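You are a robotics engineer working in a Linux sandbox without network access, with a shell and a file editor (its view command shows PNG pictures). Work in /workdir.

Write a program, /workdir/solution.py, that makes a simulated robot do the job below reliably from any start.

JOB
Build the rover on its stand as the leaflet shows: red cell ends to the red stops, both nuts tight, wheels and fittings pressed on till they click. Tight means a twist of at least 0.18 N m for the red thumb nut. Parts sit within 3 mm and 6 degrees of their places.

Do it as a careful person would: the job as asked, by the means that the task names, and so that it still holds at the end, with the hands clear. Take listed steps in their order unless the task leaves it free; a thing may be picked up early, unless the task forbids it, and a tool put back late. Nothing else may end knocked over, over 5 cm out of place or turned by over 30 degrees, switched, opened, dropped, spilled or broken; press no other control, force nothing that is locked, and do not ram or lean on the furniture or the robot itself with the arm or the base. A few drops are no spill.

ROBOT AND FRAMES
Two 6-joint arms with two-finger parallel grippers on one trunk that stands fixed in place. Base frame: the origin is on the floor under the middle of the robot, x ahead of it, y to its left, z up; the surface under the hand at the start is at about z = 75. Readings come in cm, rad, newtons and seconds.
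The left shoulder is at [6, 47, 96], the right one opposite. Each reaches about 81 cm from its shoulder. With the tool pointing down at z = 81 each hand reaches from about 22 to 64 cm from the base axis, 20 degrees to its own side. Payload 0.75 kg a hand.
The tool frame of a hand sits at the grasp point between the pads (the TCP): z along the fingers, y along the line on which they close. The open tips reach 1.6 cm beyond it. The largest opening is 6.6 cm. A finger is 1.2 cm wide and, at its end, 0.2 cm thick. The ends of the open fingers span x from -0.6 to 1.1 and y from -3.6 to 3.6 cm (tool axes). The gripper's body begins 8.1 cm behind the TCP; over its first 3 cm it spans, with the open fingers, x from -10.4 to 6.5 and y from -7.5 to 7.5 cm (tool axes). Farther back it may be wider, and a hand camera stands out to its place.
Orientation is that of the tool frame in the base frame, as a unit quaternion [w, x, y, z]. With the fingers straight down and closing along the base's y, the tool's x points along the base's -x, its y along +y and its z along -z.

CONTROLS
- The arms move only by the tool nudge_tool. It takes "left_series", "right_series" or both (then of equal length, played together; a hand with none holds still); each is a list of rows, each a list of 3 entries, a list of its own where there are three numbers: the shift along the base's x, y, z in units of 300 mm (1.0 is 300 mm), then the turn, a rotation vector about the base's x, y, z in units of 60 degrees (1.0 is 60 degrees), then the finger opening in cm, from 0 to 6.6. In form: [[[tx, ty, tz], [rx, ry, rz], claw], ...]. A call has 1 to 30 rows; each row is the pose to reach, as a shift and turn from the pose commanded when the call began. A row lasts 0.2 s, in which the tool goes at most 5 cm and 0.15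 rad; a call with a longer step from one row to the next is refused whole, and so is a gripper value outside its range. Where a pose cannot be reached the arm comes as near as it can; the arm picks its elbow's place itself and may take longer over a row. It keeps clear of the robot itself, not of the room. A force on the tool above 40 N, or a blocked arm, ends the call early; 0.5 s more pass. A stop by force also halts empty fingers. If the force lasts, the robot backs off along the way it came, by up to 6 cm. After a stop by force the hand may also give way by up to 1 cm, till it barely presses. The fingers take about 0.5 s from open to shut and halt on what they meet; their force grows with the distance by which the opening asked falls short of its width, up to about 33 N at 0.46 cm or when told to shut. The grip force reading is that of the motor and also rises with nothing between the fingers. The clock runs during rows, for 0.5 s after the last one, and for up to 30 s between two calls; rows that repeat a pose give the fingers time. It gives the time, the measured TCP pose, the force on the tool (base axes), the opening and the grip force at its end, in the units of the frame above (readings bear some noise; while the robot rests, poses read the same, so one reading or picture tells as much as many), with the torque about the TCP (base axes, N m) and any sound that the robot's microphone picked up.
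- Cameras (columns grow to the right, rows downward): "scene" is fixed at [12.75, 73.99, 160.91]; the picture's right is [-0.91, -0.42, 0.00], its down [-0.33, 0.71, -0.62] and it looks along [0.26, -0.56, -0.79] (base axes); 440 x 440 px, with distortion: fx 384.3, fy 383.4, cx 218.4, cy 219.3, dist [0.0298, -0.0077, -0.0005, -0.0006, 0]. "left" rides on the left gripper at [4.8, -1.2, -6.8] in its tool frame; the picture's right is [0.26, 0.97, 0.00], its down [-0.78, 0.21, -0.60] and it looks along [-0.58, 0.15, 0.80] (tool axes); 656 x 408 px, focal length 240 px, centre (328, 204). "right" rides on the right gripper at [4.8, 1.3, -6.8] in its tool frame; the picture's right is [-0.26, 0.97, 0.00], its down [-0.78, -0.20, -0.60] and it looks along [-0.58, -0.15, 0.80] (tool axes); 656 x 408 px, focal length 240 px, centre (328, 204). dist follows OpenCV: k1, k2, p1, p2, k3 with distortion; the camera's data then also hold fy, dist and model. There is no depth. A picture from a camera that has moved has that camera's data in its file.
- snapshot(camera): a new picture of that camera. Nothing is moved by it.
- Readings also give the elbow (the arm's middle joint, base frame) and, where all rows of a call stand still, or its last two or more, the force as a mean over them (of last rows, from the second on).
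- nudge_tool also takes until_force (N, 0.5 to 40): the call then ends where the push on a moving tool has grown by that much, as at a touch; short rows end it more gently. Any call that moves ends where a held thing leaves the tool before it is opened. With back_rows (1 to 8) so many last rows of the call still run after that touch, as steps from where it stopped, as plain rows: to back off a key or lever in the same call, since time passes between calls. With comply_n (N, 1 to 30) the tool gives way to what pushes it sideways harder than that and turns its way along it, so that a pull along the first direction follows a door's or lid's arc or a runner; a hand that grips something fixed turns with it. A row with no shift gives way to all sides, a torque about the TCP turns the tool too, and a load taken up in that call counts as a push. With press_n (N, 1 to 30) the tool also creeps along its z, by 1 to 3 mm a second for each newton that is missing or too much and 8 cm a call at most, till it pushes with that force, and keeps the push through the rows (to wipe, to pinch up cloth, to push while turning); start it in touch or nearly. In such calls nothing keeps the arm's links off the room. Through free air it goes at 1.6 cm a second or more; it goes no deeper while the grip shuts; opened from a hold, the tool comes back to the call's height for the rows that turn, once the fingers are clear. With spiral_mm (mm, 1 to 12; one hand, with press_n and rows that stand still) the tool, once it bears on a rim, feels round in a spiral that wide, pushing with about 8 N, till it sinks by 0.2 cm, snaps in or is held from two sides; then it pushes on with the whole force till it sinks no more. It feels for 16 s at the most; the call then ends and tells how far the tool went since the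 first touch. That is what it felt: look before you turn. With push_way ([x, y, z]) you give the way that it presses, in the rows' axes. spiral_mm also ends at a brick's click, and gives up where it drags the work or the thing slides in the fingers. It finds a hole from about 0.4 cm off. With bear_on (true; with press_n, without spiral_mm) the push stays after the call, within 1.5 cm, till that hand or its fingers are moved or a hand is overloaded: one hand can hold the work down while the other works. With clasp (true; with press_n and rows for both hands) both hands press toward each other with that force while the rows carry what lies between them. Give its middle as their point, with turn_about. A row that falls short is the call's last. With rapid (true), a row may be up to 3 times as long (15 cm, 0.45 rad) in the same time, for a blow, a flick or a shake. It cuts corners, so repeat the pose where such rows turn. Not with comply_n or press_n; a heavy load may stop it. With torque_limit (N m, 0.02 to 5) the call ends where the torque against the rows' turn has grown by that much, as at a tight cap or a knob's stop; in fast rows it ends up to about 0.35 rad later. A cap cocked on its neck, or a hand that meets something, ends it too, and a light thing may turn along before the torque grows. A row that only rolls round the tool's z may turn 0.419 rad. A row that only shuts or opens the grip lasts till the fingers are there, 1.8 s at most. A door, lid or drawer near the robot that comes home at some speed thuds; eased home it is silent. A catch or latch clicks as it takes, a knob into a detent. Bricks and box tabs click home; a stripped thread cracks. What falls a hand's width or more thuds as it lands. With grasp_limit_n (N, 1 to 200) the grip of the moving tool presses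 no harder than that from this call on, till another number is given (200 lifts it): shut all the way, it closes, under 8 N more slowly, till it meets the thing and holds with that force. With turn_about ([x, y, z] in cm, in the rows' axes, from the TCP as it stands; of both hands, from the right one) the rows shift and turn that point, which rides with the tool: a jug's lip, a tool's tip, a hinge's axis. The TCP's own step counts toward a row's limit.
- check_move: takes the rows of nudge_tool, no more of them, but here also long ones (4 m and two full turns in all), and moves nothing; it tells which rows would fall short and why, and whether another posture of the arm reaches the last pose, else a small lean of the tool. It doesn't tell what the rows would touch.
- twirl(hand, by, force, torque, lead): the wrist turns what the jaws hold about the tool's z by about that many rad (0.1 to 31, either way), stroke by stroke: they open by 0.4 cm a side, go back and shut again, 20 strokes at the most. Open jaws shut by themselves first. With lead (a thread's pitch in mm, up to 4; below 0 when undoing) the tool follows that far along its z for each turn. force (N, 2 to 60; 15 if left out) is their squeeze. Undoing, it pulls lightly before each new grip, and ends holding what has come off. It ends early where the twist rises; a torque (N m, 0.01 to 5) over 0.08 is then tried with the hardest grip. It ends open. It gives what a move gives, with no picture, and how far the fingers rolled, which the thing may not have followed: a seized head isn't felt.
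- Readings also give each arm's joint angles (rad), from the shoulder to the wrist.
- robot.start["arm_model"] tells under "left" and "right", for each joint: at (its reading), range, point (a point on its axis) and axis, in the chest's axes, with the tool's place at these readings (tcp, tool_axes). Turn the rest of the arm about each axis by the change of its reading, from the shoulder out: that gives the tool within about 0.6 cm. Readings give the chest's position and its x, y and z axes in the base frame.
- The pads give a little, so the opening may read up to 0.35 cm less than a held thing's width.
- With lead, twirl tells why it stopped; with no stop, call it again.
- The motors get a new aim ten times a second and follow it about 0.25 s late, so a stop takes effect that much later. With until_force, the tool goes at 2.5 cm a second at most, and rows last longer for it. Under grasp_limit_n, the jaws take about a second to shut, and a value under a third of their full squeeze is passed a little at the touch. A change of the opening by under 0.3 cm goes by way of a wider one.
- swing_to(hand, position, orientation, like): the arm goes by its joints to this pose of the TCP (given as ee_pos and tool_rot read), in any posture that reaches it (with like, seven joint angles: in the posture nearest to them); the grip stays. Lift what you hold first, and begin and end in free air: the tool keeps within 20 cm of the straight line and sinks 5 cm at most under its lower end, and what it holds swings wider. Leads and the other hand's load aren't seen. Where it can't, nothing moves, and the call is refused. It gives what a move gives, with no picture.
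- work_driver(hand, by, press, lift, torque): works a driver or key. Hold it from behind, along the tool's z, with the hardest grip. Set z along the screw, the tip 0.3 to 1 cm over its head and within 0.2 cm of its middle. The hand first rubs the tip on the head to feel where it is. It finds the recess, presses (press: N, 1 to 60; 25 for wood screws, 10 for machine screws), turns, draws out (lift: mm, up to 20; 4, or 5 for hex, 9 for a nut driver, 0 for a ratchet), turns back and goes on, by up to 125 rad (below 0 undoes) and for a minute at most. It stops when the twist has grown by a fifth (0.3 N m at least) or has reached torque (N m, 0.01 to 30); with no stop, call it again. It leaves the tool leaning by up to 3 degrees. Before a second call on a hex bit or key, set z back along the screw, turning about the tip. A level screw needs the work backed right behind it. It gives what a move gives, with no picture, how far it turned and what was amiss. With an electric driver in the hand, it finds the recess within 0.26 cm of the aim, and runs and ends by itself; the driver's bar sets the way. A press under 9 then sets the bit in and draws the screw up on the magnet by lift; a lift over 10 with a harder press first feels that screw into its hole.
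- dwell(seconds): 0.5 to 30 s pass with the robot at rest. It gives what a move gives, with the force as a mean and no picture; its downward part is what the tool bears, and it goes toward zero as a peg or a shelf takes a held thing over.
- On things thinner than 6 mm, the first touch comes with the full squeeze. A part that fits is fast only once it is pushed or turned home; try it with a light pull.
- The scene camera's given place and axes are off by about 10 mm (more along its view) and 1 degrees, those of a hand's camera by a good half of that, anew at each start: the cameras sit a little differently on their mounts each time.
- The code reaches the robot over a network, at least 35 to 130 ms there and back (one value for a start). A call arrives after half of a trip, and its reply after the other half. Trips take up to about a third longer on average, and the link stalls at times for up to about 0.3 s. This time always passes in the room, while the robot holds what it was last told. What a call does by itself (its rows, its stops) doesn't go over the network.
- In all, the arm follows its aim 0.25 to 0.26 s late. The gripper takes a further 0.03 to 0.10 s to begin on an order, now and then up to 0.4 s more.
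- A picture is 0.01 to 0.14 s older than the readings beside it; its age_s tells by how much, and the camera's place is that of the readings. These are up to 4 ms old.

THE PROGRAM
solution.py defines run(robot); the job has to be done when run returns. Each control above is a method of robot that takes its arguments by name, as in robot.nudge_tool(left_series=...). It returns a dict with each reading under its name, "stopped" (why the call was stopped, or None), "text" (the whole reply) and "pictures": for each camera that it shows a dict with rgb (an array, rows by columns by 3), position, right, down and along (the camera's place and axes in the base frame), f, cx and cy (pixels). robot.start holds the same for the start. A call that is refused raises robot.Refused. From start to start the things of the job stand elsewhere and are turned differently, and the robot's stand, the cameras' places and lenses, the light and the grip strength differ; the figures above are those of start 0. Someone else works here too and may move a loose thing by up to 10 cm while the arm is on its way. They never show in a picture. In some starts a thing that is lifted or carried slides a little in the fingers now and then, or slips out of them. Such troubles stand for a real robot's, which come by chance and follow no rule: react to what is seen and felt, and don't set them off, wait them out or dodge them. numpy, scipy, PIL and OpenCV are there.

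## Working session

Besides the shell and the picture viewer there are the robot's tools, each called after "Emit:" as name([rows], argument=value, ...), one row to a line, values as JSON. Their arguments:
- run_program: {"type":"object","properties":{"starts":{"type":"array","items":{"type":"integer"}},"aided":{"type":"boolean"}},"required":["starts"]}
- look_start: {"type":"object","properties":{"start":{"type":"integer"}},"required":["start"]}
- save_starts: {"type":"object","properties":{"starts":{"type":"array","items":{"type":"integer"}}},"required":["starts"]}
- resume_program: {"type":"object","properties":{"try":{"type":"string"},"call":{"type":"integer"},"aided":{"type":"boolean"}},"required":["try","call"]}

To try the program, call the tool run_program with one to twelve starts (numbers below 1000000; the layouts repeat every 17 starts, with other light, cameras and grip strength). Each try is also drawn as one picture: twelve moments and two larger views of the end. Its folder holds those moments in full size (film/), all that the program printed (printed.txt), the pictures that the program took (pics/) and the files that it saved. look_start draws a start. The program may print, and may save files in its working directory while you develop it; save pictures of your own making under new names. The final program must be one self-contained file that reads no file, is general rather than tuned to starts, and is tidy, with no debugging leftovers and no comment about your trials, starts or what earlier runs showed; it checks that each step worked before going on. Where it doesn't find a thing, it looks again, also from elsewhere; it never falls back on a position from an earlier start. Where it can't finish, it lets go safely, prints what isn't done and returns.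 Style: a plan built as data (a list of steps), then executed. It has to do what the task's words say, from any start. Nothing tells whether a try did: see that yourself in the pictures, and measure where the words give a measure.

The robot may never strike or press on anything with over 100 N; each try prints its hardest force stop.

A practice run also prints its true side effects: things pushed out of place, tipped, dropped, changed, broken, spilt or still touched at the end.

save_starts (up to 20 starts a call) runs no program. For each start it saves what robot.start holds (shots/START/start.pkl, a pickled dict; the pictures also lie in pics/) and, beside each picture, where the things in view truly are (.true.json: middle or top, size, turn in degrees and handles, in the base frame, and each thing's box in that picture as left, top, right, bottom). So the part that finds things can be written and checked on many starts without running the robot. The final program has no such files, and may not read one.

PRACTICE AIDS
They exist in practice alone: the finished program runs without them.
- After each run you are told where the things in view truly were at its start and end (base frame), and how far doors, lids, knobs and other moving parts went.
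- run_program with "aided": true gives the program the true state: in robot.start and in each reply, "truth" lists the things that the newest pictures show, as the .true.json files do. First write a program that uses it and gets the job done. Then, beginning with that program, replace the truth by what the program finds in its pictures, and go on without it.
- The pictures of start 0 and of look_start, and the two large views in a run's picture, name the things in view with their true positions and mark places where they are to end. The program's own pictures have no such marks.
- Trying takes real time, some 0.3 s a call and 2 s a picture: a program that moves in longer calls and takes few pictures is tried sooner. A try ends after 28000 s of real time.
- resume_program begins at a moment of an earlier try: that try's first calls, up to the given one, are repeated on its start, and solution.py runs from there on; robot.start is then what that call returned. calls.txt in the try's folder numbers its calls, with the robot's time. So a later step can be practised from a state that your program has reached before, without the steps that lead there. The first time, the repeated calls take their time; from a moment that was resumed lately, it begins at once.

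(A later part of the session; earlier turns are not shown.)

```bash
cd /workdir; cat src/i_plan.py src/j_run.py src/f_arm.py
```

```text
# ---------------------------------------------------------------- building

# For each kind: how deep its seat is, how near home counts as in, how widely the seat may be felt for, and with what push.
FITS = {CHASSIS: (0.9, 0.45, 0.68, 2.5), MOTOR: (1.7, 0.35, 0.57, 3.5), CELL: (1.5, 0.35, 0.57, 3.5), BUMPER: (1.1, 0.4, 0.46, 2.5),
        DECK: (1.0, 0.35, 0.57, 3.0), NUT: (0.75, 0.8, 0.35, 2.5), SENSOR: (0.7, 0.4, 0.46, 2.5), BOARD: (0.6, 0.38, 0.35, 3.0),
        ANTENNA: (0.85, 0.4, 0.57, 2.5), LIDAR: (0.75, 0.4, 0.57, 3.5), WHEEL: (1.25, 0.4, 0.68, 4.5)}


class Seat:
    """A step of the leaflet: a kind of part, what it sits on and where, and how it holds."""

    def __init__(self, name, kind, base, where, hold):
        self.name, self.kind, self.base, self.where, self.hold = name, kind, base, where, hold
        self.depth, self.near, self.reach, self.push = FITS[kind]
        self.point = kind.pivot if kind in (MOTOR, CELL) else np.zeros(3)


def across(x, y, z, side):
    """A pose whose z axis points to one side of the rover."""
    return shift(x, y, z) @ rot_x(-side * PI / 2)


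CORNERS = {"front left": (1, 1), "front right": (1, -1), "rear left": (-1, 1), "rear right": (-1, -1)}
SEATS = [
    Seat("chassis", CHASSIS, "stand", np.eye(4), "lies"),
    *[Seat(f"{name} motor", MOTOR, "chassis", across(6.2 * a, 0.36 * b, 1.64, b), "lies") for name, (a, b) in CORNERS.items()],
    Seat("front cell", CELL, "chassis", across(2, -3.25, 1.31, 1), "lies"),
    Seat("rear cell", CELL, "chassis", across(-2, 3.25, 1.31, -1), "lies"),
    Seat("bumper", BUMPER, "chassis", shift(10.5, 0, 0.4), "snaps"),
    Seat("deck", DECK, "chassis", shift(z=3.0), "lies"),
    Seat("left nut", NUT, "deck", shift(0, 4.7, 0.3), "screws"),
    Seat("right nut", NUT, "deck", shift(0, -4.7, 0.3), "screws"),
    Seat("sensor", SENSOR, "deck", shift(8.22, 0, 0.5), "snaps"),
    Seat("board", BOARD, "deck", shift(-5.41, 0, 0.56), "snaps"),
    Seat("antenna", ANTENNA, "deck", shift(-8.21, 4.5, 0.66), "snaps"),
    Seat("scanner", LIDAR, "deck", shift(2.4, 0, 2.08), "snaps"),
    *[Seat(f"{name} wheel", WHEEL, f"{name} motor", shift(z=5.49), "snaps") for name in CORNERS],
]

THREAD, PITCH, TIGHT = 0.5, 0.085, 0.18


def surplus(twists):
    """The latest twists read while turning a nut, less those with which it ran free."""
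    return np.array(twists[-15:]) - min(np.median(twists[:12] or [0]), 0.09)


def tight(twists):
    return (surplus(twists) > 1.1 * TIGHT).sum() >= 3


class Builder(Workshop):
    """Fits the parts."""

    def __init__(self, robot):
        super().__init__(robot)
        self.parts, self.way_in, self.stand_was = {}, -UP, None

    def goal(self, seat):
        base = self.parts[seat.base].pose
        return base @ seat.where, -base[:3, 2]

    @property
    def landmark(self):
        """The topmost large part, by which the rover is seen."""
        return next(self.parts[name] for name in ("deck", "chassis", "stand") if name in self.parts)

    def goal_costs(self, seat, thing):
        """Costs and tool poses, for each arm and grip, of putting a thing on its seat."""
        where, way = self.goal(seat)
        if seat.hold != "screws":
            return self.costs(seat.kind, where, thing, (seat.depth + 0.7) * way)
        arcs = [(grip, *self.arc(arm, where, thing, grip)) for arm in self.arms.values() for grip in GRIPS[seat.kind]]
        return (np.array([grip.cost + 5 / sweep if sweep > 0.8 else np.inf for grip, _, sweep in arcs]),
                [where @ rot_z(first) @ grip.tool for grip, first, _ in arcs])

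    def choose(self, seat):
        """The part for a seat: the one that is under way, or else the nearest."""
        loose = [thing for thing in self.world.of(seat.kind) if not thing.fitted]
        shoulder = self.arms["left"].linkage.shoulder
        return min(loose, key=lambda thing: (thing.parent is None, norm(thing.middle - shoulder)), default=None)

    def rehearse(self, stand):
        """Builds the rest in thought, on a stand at some pose: for each part the costs at its seat, and how hemmed in it gets."""
        saved, parts = [(thing, thing.local, thing.fitted) for thing in self.world.things], dict(self.parts)
        now = {thing: self.costs(thing.kind, thing.pose, thing)[0].min() for thing in self.world.things if not thing.fitted}
        self.parts["stand"].local, out = stand, {}
        for seat in SEATS:
            thing = self.choose(seat)
            if seat.name not in self.parts and seat.base in self.parts and thing is not None:
                kind, where = thing.kind, thing.pose
                hemmed = 10 if self.roofed(thing, where) else min(self.costs(kind, where, thing)[0].min(), 10) - min(now[thing], 10)
                costs = self.goal_costs(seat, thing)[0]
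                if not kind.round:
                    costs += 6 * np.tile([np.isinf(crowding(*headroom(where @ grip.tool, grip.opening))) for grip in GRIPS[kind]], 2)
                out[thing] = costs, hemmed
                thing.local, thing.fitted, self.parts[seat.name] = self.goal(seat)[0], True, thing
        for thing, local, fitted in saved:
            thing.local, thing.fitted = local, fitted
        self.parts = parts
        return out

    def burden(self, stand):
        """How hard it would be to build on a stand at some pose."""
        return sum(max(min(costs.min(), 12) - 2.5, 0) + 0.1 * min(costs.min(), 12)
                   + max(hemmed, 0) * (0.1 if thing.kind in SMALL else 0.5)
                   for thing, (costs, hemmed) in self.rehearse(stand).items())

    def nearer_stands(self):
        """Poses for the stand that are handier for the left arm, have room, and aren't far from where it stood."""
        was, shoulder, chart, options = self.stand_was, self.arms["left"].linkage.shoulder, self.world.chart, []
        free = chart.bare | (STAND.hull.distance(carry(inv(was), Chart.CELLS + 0.5 * UP)) < 2.5)
        for thing in self.world.things:
            if thing.kind in SMALL:
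                free |= np.linalg.norm((Chart.CELLS - thing.middle)[..., :2], axis=2) < thing.kind.size + 2
        inward = unit((shoulder - was[:3, 3]) * [1, 1, 0])
        askew = wrap(2 * (np.arctan2(inward[1], inward[0]) - heading(was))) / 2
        for swing, length, angle in itertools.product((0, 30, -30, 60, -60, 90, -90), (4.0, 2.5), (20, -20, 10, -10, 0)):
            where = pose(carry(rot_z(swing * DEG), length * inward)) @ was @ rot_z(angle * DEG)
            swept = np.concatenate([carry(step, STAND.coarse) for step in between(was, where, 1.5, 0.15)])
            big = [carry(thing.pose, thing.kind.coarse) for thing in self.world.things if thing.kind not in SMALL + (STAND,)]
            if free[chart.cell(swept)].all() and cKDTree(swept).query(np.concatenate(big))[0].min() > 1.2:
                options.append((norm((where[:3, 3] - shoulder)[:2]) + 9 * abs(abs(askew - angle * DEG) - 30 * DEG), where))
        return [where for _, where in sorted(options, key=lambda option: option[0])[:3]]

    def arrange(self):
        """Settles which way the rover will face, clears its surroundings, and draws the stand nearer if the far side needs it."""
        stand = self.parts["stand"] = self.world.of(STAND)[0]
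        stand.fitted, self.stand_was = True, stand.pose if self.stand_was is None else self.stand_was
        options = [(self.burden(stand.pose @ rot_z(flip)), stand.pose, flip) for flip in (0, PI)]
        if min(option[0] for option in options) > 6:
            options += [(self.burden(where @ rot_z(flip)) + 2.5, where, flip) for where in self.nearer_stands() for flip in (0, PI)]
        _, where, flip = min(options, key=lambda option: option[0])
        stand.local, where = stand.local @ rot_z(flip), where @ rot_z(flip)
        offset = inv(stand.pose) @ where
        self.clear(where)
        if norm(offset[:3, 3]) > 0.1:
            self.draw(stand, stand.pose @ offset)
        self.sight_rover()

    def clear(self, stand=None):
        """Lays aside the parts that the rover would hem in."""
        for thing, (costs, hemmed) in self.rehearse(self.parts["stand"].pose if stand is None else stand).items():
            if hemmed > 2.5 and thing.kind in (SMALL if "chassis" not in self.parts else SMALL + (WHEEL,)) and self.resting_places(thing):
                self.fetch(thing, np.minimum(costs, 12), True)

    def draw(self, stand, goal):
        """Slides the stand by its pins toward a pose, as far as it follows a gentle pull."""
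        arm, grip, tool, _ = self.route(stand, self.costs(STAND, goal, stand)[0])
        rest = step_between(stand.pose, goal)
        if not self.take(stand, arm, grip, tool):
            raise Trouble("the stand has moved")
        self.holds(arm)
        goal, hold, lag, level = moved(stand.pose, rest), inv(stand.local), np.zeros(6), np.array([1, 1, 0, 0, 0, 1])
        for left in range(11, 0, -1):
            rest = step_between(stand.pose, goal) * level
            if norm(rest[:3]) < 0.3 and (abs(rest[5]) < 2.5 * DEG or left < 3) or norm(lag) > 3 or arm.gap < grip.width - 0.3:
                break
            rest *= np.repeat([min(1, 0.8 / norm(rest[:3])), min(1, 4.5 * DEG / (abs(rest[5]) + 1e-9))], 3)
            aim = moved(stand.pose, rest) @ hold
            arm.bear(moved(aim, lag))
            lag[:2] += 0.8 * step_between(arm.pose, aim)[:2]
            stand.loosen(spread((0.1, 0.1, 0.01), (0.1, 0.1, 3)))
            self.holds(arm)
        arm.relax()
        self.let_go(arm)
        stand.loosen(spread((0.3, 0.3, 0.02), (0.1, 0.1, 3)))

    def sight_rover(self):
        """Measures the rover, or its bare stand, from above; seeks it if it has moved."""
        stand, arm = self.parts["stand"], self.arms["left"]
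        for distance, slant, swing in ((24, 20, 0), (27, 25, 35), (27, 25, -35), (33, 20, 0)):
            tool = self.view_from(arm, self.landmark.middle, distance, slant, swing)
            if tool is not None:
                self.travel(arm, tool, WIDEST)
                view = self.look(arm)[0]
                if self.world.observe(arm, view, self.landmark, 0.55) or self.landmark is stand and self.relocate(arm, view, stand):
                    return view
                stand.loosen(spread((0.4, 0.4, 0.1), (1, 1, 4)))
        raise Trouble("the rover isn't where it was")

    def misfit(self, seat, thing):
        """How far a thing is short of its seat, its offset across the way in, and by what angle it is turned."""
        where, way = self.goal(seat)
        where = nearest_spin(where, thing.pose) if seat.kind.round else where
        offset = carry(thing.pose, seat.point) - carry(where, seat.point)
        return -offset @ way, offset - way * (offset @ way), norm(step_between(where, thing.pose)[3:])

    def short_of(self, arm, seat, distance, aside=0):
        """The tool's pose at which the held thing is some distance short of its seat."""
        where, way = self.goal(seat)
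        return pose(aside - distance * way) @ self.hand_for(arm, where, arm.pose)

    def approach(self, arm, seat):
        """Carries the held thing to near its seat, after a look past it if it hides the rover from there."""
        base = self.landmark
        k = list(self.arms.values()).index(arm) * len(GRIPS[seat.kind]) + GRIPS[seat.kind].index(arm.grip)
        cost, tool = (entries[k] for entries in self.goal_costs(seat, arm.held))
        if np.isinf(cost):
            raise Trouble("the hand has no room at the seat")
        before = pose(-(seat.depth + 0.7) * self.goal(seat)[1])
        for hidden in (self.in_sight(arm, before @ tool, base) < 0.2, True):
            if hidden:
                self.peek(arm, before @ tool, base)
            self.travel(arm, self.within_reach(arm, shift(z=2.2) @ before @ self.hand_for(arm, self.goal(seat)[0], tool)))
            if self.check_hold(arm, base)[1] or hidden:
                break
        arm.line(self.short_of(arm, seat, seat.depth + 0.7), stride=0.8)
        self.check_hold(arm, base)

    def enter(self, arm, seat):
        """Leads the held thing into its seat by short steps, rubbing it round where it sticks; tells if it went in."""
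        thing, base, way = arm.held, self.landmark, self.goal(seat)[1]
        arm.line(self.short_of(arm, seat, seat.depth + 0.3), stride=0.6)
        self.check_hold(arm, base)
        arm.settle(self.short_of(arm, seat, seat.depth + 0.25), 0.07, way, carry(thing.local, seat.point))
        short, aside, radius = self.misfit(seat, thing)[0], 0, 0
        while radius < seat.reach:
            if radius:
                self.rub(arm, seat, self.short_of(arm, seat, short, aside), radius)
            else:
                arm.bear(self.short_of(arm, seat, max(short - 0.5, -0.15), aside))
            if arm.clicked:
                return self.press_home(arm, seat, aside)
            self.check_hold(arm, base)
            was, (short, offset, angle) = short, self.misfit(seat, thing)
            stuck, inside = was - short < 0.13, short < seat.depth - 0.2
            if angle > 5 * DEG or inside and norm(offset) > seat.reach:
                return False
            aside = offset if radius and inside and not stuck else aside
            if seat.hold == "snaps" and short < seat.near:
                return self.press_home(arm, seat, aside)
            if short < (seat.near if stuck and radius else 0.15):
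                return True
            radius = radius + 0.11 if stuck else 0
        return False

    def rub(self, arm, seat, middle, radius):
        """Slides the held thing once round a circle, under a light push."""
        way, first = self.goal(seat)[1], self.parts[seat.base].pose[:3, 0]
        circle = [pose(turn(angle * way) @ first * radius) @ middle for angle in np.linspace(0, 2 * PI, 13)]
        arm.bear(*circle, push=seat.push * (1 + 1.3 * radius) * way)

    def press_home(self, arm, seat, aside):
        """Presses harder by small steps till the part clicks and lets go under a light push; anew if it pops out at that."""
        home, way = self.short_of(arm, seat, 0, aside), self.goal(seat)[1]
        for _ in range(4):
            for beyond in np.arange(0.1, 1.6, 0.12):
                if arm.clicked or arm.miss(home) @ way < -0.4:
                    break
                arm.bear(pose(beyond * way) @ home)
            if not arm.clicked:
                break
            arm.bear(pose(0.4 * way) @ arm.pose)
            pressed = arm.pose
            arm.jaws(arm.grip.opening)
            if arm.clicked:
                arm.held.local = inv(arm.pose) @ pressed @ arm.held.local
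                break
            arm.line(pressed)
            arm.jaws(0)
        return arm.clicked

    def insert(self, arm, seat):
        """Brings the held thing home; it is drawn out and tried anew if it doesn't go in."""
        thing, self.way_in = arm.held, self.goal(seat)[1]
        for _ in range(4):
            if self.press_home(arm, seat, 0) if arm.clicked else self.enter(arm, seat):
< truncated lines 271-298 >
...ts(seat, nut)
        k = (costs + self.shunned[NUT]).argmin()
        if np.isinf(costs[k]):
            raise Trouble("no hand can turn the nut")
        arm, self.last_grip = list(self.arms.values())[k // count], (NUT, k)
        arm.grip = GRIPS[NUT][k % count]
        self.travel(arm, self.within_reach(arm, self.grip_pose(nut, arm.grip, tools[k]) @ shift(z=-4)), arm.grip.opening)
        self.look(arm, self.landmark, nut)
        arm.line(self.grip_pose(nut, arm.grip, tools[k]), stride=0.7)
        return arm

    def screw(self, seat):
        """Runs a nut down its stud stroke by stroke, till the twist, less the arm's own friction, is well past tight."""
        nut, deck, twists = self.parts[seat.name], self.parts[seat.base], []
        arm = self.holder(nut) or self.reach_nut(seat)
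        height = THREAD if arm.held is nut else np.clip(self.misfit(seat, nut)[0], 0, THREAD)
        hold = inv(nearest_spin(inv(arm.pose) @ nut.pose, inv(arm.grip.tool)))
        angle = heading(inv(self.goal(seat)[0]) @ arm.pose @ inv(hold))
        while not tight(twists):
            first, sweep = self.arc(arm, self.goal(seat)[0], nut, arm.grip)
            angle = first - sweep / 2 + wrap(angle - first + sweep / 2)
            if arm.held is None:
                axis, hold = self.goal(seat)[0] @ shift(z=height), arm.grip.tool
                self.roll(arm, axis, hold, angle, first)
                arm.settle(axis @ rot_z(first) @ hold, 0.12)
                arm.jaws(0)
                angle = first
            end = first - sweep
            while angle > end + 0.02 and not tight(twists):
                step = min(angle - end, 0.1 if (surplus(twists)[-4:] > 0.09).any() else 0.8)
                height = max(0, height - PITCH * step / (2 * PI))
                self.roll(arm, self.goal(seat)[0] @ shift(z=height), hold, angle, angle - step, 1.5)
                angle -= step
                twists.append(arm.torque[2])
            arm.jaws(arm.grip.opening)
            if arm.held is not None:
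                nut.attach(deck, spread(0.1, 2))
                arm.held = None
            nut.reset(deck, seat.where @ shift(z=height), spread((0.05, 0.05, 0.12), 1))
            view = self.look(arm, deck)[0]
            if not self.world.observe(arm, view, nut, 0.25):
                raise Trouble("the nut isn't seen on its stud")
            if len(twists) > 110 and not tight(twists):
                raise Trouble("the nut doesn't get tight")
        arm.line(self.within_reach(arm, arm.pose @ shift(z=-4.5)))
        nut.confine(nearest_spin(self.goal(seat)[0], nut.pose), spread(0.05, 0.5))

    def seated(self, arm, seat, thing):
        """Looks, from a second place if need be, whether a part that was let go sits in its seat."""
        leeway = 0.45 if seat.kind is CHASSIS else 0.28
        for number in range(2):
            view = self.look(arm)[0] if number == 0 else self.sight_rover()
            arm = arm if number == 0 else self.arms["left"]
            if number == 0:
                self.world.observe(arm, view, self.landmark, 0.48)
            seen = self.world.observe(arm, view, thing, 0.3)
            short, aside, angle = self.misfit(seat, thing)
            if seen and max(abs(short), norm(aside)) < leeway and angle < 5 * DEG:
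                return True
            thing.loosen(spread(0.15, 2))
        return False

    def bring(self, seat, thing):
        """Gets a thing into the hand that will fit it, before its seat; one that has popped out is gripped where it lies."""
        offers = np.tile([grip is OFFER for grip in GRIPS[seat.kind]], 2)
        costs = np.where(offers, np.inf, self.goal_costs(seat, thing)[0])
        if seat.hold == "snaps" and thing.parent is self.parts[seat.base]:
            arm, grip, tool, _ = self.route(thing, costs)
            if not self.take(thing, arm, grip, tool):
                raise Trouble(f"the {seat.name} has shifted")
            return arm
        onward = np.repeat(costs.reshape(2, -1).min(1)[::-1] + 1, len(GRIPS[seat.kind]))
        arm = self.holder(thing) or self.fetch(thing, np.where(offers, onward, costs))
        if arm.grip is OFFER:
            arm = self.hand_over(arm, costs)
        self.approach(arm, seat)
        return arm

    def mount(self, seat):
        """Puts a part on its seat; a nut stays in the fingers, on the tip of its stud."""
        if seat.name in self.parts:
            return
        if self.choose(seat) is None:
            self.seek(seat.kind)
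        thing, base = self.choose(seat), self.parts[seat.base]
        if thing is None:
            raise Trouble(f"no {seat.kind.name} is to be found")
        arm = self.bring(seat, thing)
        self.insert(arm, seat)
        if seat.hold == "lies":
            arm.relax()
        else:
            thing.fitted, self.parts[seat.name] = True, thing
        if seat.hold != "screws":
            self.let_go(arm, base)
            seated = self.seated(arm, seat, thing)
            thing.fitted, self.parts[seat.name] = seated if seat.hold == "lies" else arm.clicked, thing
            if not thing.fitted:
                del self.parts[seat.name]
                raise Trouble(f"the {seat.name} doesn't sit right")
            where = self.goal(seat)[0]
            thing.confine(nearest_spin(where, thing.pose) if seat.kind.round else where, spread((0.06, 0.06, 0.03), 0.5))

    def regroup(self, put_back):
        """Brings both hands into free air after some trouble; what one holds is kept or put back."""
        if self.last_grip is not None:
            self.shunned[self.last_grip[0]][self.last_grip[1]] += 1
        way, self.way_in, self.last_grip = self.way_in, -UP, None
        for arm in self.arms.values():
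            thing = arm.held
            arm.relax()
            self.check_grip(arm)
            if thing is not None and thing.fitted:
                self.let_go(arm, None if thing.kind is STAND else self.landmark)
            elif thing is not None:
                if arm.pose[2, 3] < TABLE + 14:
                    arm.line(self.within_reach(arm, pose(-2 * way) @ arm.pose))
                if put_back and thing.kind is not ANTENNA:
                    self.set_down(arm, thing.taken_from)
            elif arm.pose[2, 3] < TABLE + 14:
                arm.jaws(max(arm.gap, arm.grip.opening if arm.grip else 0))
                arm.line(self.within_reach(arm, arm.pose @ shift(z=-4)))
        if "stand" in self.parts and all(arm.held is None for arm in self.arms.values()):
            self.sight_rover()

    def inspect(self):
        """Looks the finished rover over and names the parts that are seen out of place."""
        view = self.sight_rover()
        for seat in SEATS[9:]:
            thing = self.parts[seat.name]
            seen = self.world.observe(self.arms["left"], view, thing, 0.3, [(0.1, 1.5)])
            short, aside, angle = self.misfit(seat, thing)
            if seen is False or np.hypot(short, norm(aside)) > 0.3 or angle > 6 * DEG:
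                print(f"the {seat.name} may not sit right")

    def park(self):
        for arm in self.arms.values():
            if arm.held is not None:
                self.set_down(arm, arm.held.taken_from)
            arm.go(plan_way(arm, PARKED[arm.side], self.obstacles()))


# ---------------------------------------------------------------- the plan

def steps(seats):
    """The steps that fit some parts: what each is called, what does it, and with what."""
    out = []
    for seat in seats:
        out.append((f"fit the {seat.name}", Builder.mount, [seat]))
        if seat.hold == "screws":
            out.append((f"tighten the {seat.name}", Builder.screw, [seat]))
    return out


PLAN = [
    ("find the kit", Builder.survey, []),
    ("make room round the stand", Builder.arrange, []),
    *steps(SEATS[:7]),
    ("make room round the chassis", Builder.clear, []),
    *steps(SEATS[7:]),
    ("look the rover over", Builder.inspect, []),
]
ATTEMPTS = 6


def attempt(builder, name, action, arguments):
    """Does something; tells if it went without trouble."""
    try:
        action(builder, *arguments)
        return True
    except (Trouble, builder.robot.Refused) as trouble:
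        print(f"{name}: {trouble}")
        return False


def carry_out(builder, step):
    """Does a step, regrouping and trying anew after trouble; tells if it is done."""
    for number in range(ATTEMPTS):
        if attempt(builder, *step):
            return True
        any(attempt(builder, "regroup", Builder.regroup, [number > 0]) for _ in range(3))
    return False


def run(robot):
    builder = Builder(robot)
    left = list(itertools.dropwhile(functools.partial(carry_out, builder), PLAN))
    carry_out(builder, ("park the hands", Builder.park, []))
    print("not done: " + ", ".join(name for name, _, _ in left) if left else "the rover is built")


# ---------------------------------------------------------------- moving an arm

class Trouble(Exception):
    """Something didn't go as planned; the step may be tried anew."""


class Arm(Eye):
    """Moves by joint readings. Friction leaves each joint behind its command, so the rows lead by that much."""

    PLAY = np.array([4.6, 3.0, 6.8, 2.0, 2.2, 4.5]) / 1000
    PLAY_PER_CM = np.array([0, 0.17, 0, 0, 0, 0]) / 1000
    SAG = np.array([0, 19.0, 8.4, 0.5, 2.0, -1.3]) / 1000
    SCATTER = np.array([2.0, 2.0, 3.0, 2.5, 3.0, 3.0]) / 1000
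    STIFFNESS = np.array([170, 190, 175, 50, 50, 15.0])

    def __init__(self, robot, estimator, side):
        self.robot = robot
        super().__init__(estimator, side, robot.start)
        self.claw, self.held, self.grip, self.heard = WIDEST, None, None, ""
        self.sag = self.SAG.copy()
        self.lose_command()

    @property
    def joints(self):
        return self.tool.joints

    @property
    def pose(self):
        return self.tool.pose

    @property
    def clicked(self):
        """Whether a part was heard to snap in, and not to pop out since."""
        return self.heard.rfind("snap") > self.heard.rfind("pop")

    def take(self, reply):
        super().take(reply)
        self.force, self.torque = (np.array(reply[self.side + name]) for name in ("_contact_force", "_torque"))

    def lose_command(self):
        """Guesses the commanded joints after a call that left them unknown."""
        self.command, self.sag_doubt = self.joints - self.sag, np.full(6, 0.012 ** 2)

    def call(self, control, **arguments):
        reply = getattr(self.robot, control)(**arguments)
        self.take(reply)
        self.heard += " " + str(reply.get("heard") or "")
        return reply

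    def send(self, commands):
        """Leads the commanded joints through some postures; tells why the arm stopped early, if it did."""
        tools = [self.linkage.tool(self.command)]
        for command in commands:
            tools += list(between(tools[-1], self.linkage.tool(command), 4.9, 0.147))
        while len(tools) > 1:
            rows = []
            for tool in tools[1:31]:
                step = step_between(tools[0], tool)
                if norm(step[3:]) > 2.8:
                    break
                rows.append([(step[:3] / 30).tolist(), (step[3:] * 3 / PI).tolist(), float(self.claw)])
            reply = self.call("nudge_tool", **{self.side + "_series": rows})
            stopped = reply["stopped"] or next((key for key in reply if "out of reach" in key), None)
            if stopped:
                self.lose_command()
                return stopped
            tools = tools[len(rows):]
        self.command = commands[-1]
        return None

    def play(self, posture):
        tool = self.linkage.tool(posture)
        return self.PLAY + self.PLAY_PER_CM * norm((tool[:3, 3] - 12 * tool[:3, 2] - self.linkage.shoulder)[:2])

    def follow(self, path, push=None):
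        """Goes through postures, one a row. With push (N, base axes) it is taken to end in touch."""
        lead, last, commands, before = np.zeros(6), self.joints, [], self.joints
        for posture in path:
            moving = np.abs(posture - last) > 0.0009
            lead, last = np.where(moving, np.sign(posture - last), lead), np.where(moving, posture, last)
            extra = 0 if push is None else self.linkage.jacobian(posture)[:3].T @ push / 100 / self.STIFFNESS
            commands.append(posture - self.sag + lead * self.play(posture) + extra)
        stopped = self.send(commands + commands[-1:])
        self.sag_doubt = self.sag_doubt + (0.02 * np.abs(self.joints - before).max()) ** 2 + 0.0009 ** 2
        if not stopped and push is None:
            off = self.joints - path[-1]
            off += (lead == 0) * np.sign(off) * self.play(path[-1])
            gain = ((lead != 0) | (np.abs(self.joints - before) > 0.004)) / (1 + self.SCATTER ** 2 / self.sag_doubt)
            self.sag = np.clip(self.sag + gain * off, self.SAG - 0.05, self.SAG + 0.05)
            self.sag_doubt = (1 - gain) * self.sag_doubt
        return stopped

    def postures(self, tools):
        path = self.tool.joints_for(tools)
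        if (path < LOWEST).any() or (path > HIGHEST).any() or (path[:, 2] + self.tool.offsets[2] < CRANK + 0.05).any() \
                or np.abs(np.diff(np.r_[[self.joints], path], axis=0)).max() > 1:
            raise Trouble("a pose is out of reach")
        return path

    def go(self, path, push=None):
        stopped = self.follow(path, push)
        if stopped:
            raise Trouble(f"the {self.side} arm stopped: {stopped}")

    def line(self, target, stride=1.5):
        """Goes straight to a pose through free air."""
        self.go(self.postures(between(self.pose, target, stride, 0.1)))

    def bear(self, *targets, push=(0, 0, 0)):
        """Goes slowly through poses where it may touch something."""
        legs = [between(start, end, 0.3, 0.05) for start, end in zip((self.pose, *targets), targets)]
        self.go(self.postures(np.concatenate(legs)), push)

    def miss(self, target, point=TIP):
        return carry(target, point) - carry(self.pose, point)

    def settle(self, target, tolerance, along=None, point=TIP):
        """Corrects the pose till a point of the hand is near its aim; along one direction it may be farther off."""
        for attempt in range(12):
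            miss = self.miss(target, point)
            if along is not None:
                miss -= 0.7 * along * (miss @ along)
            if norm(miss) < tolerance * (1 + attempt / 12) and norm(step_between(self.pose, target)[3:]) < 0.7 * DEG:
                return
            self.line(target)

    def jaws(self, opening):
        self.claw = float(np.clip(opening, 0, WIDEST))
        self.send([self.command])

    def relax(self):
        """Takes the command back to where the arm is, so that it no longer pushes."""
        self.send([self.joints - self.sag])

    def snapshot(self):
        return self.view(self.robot.snapshot(camera=self.side)["pictures"][self.side])
```

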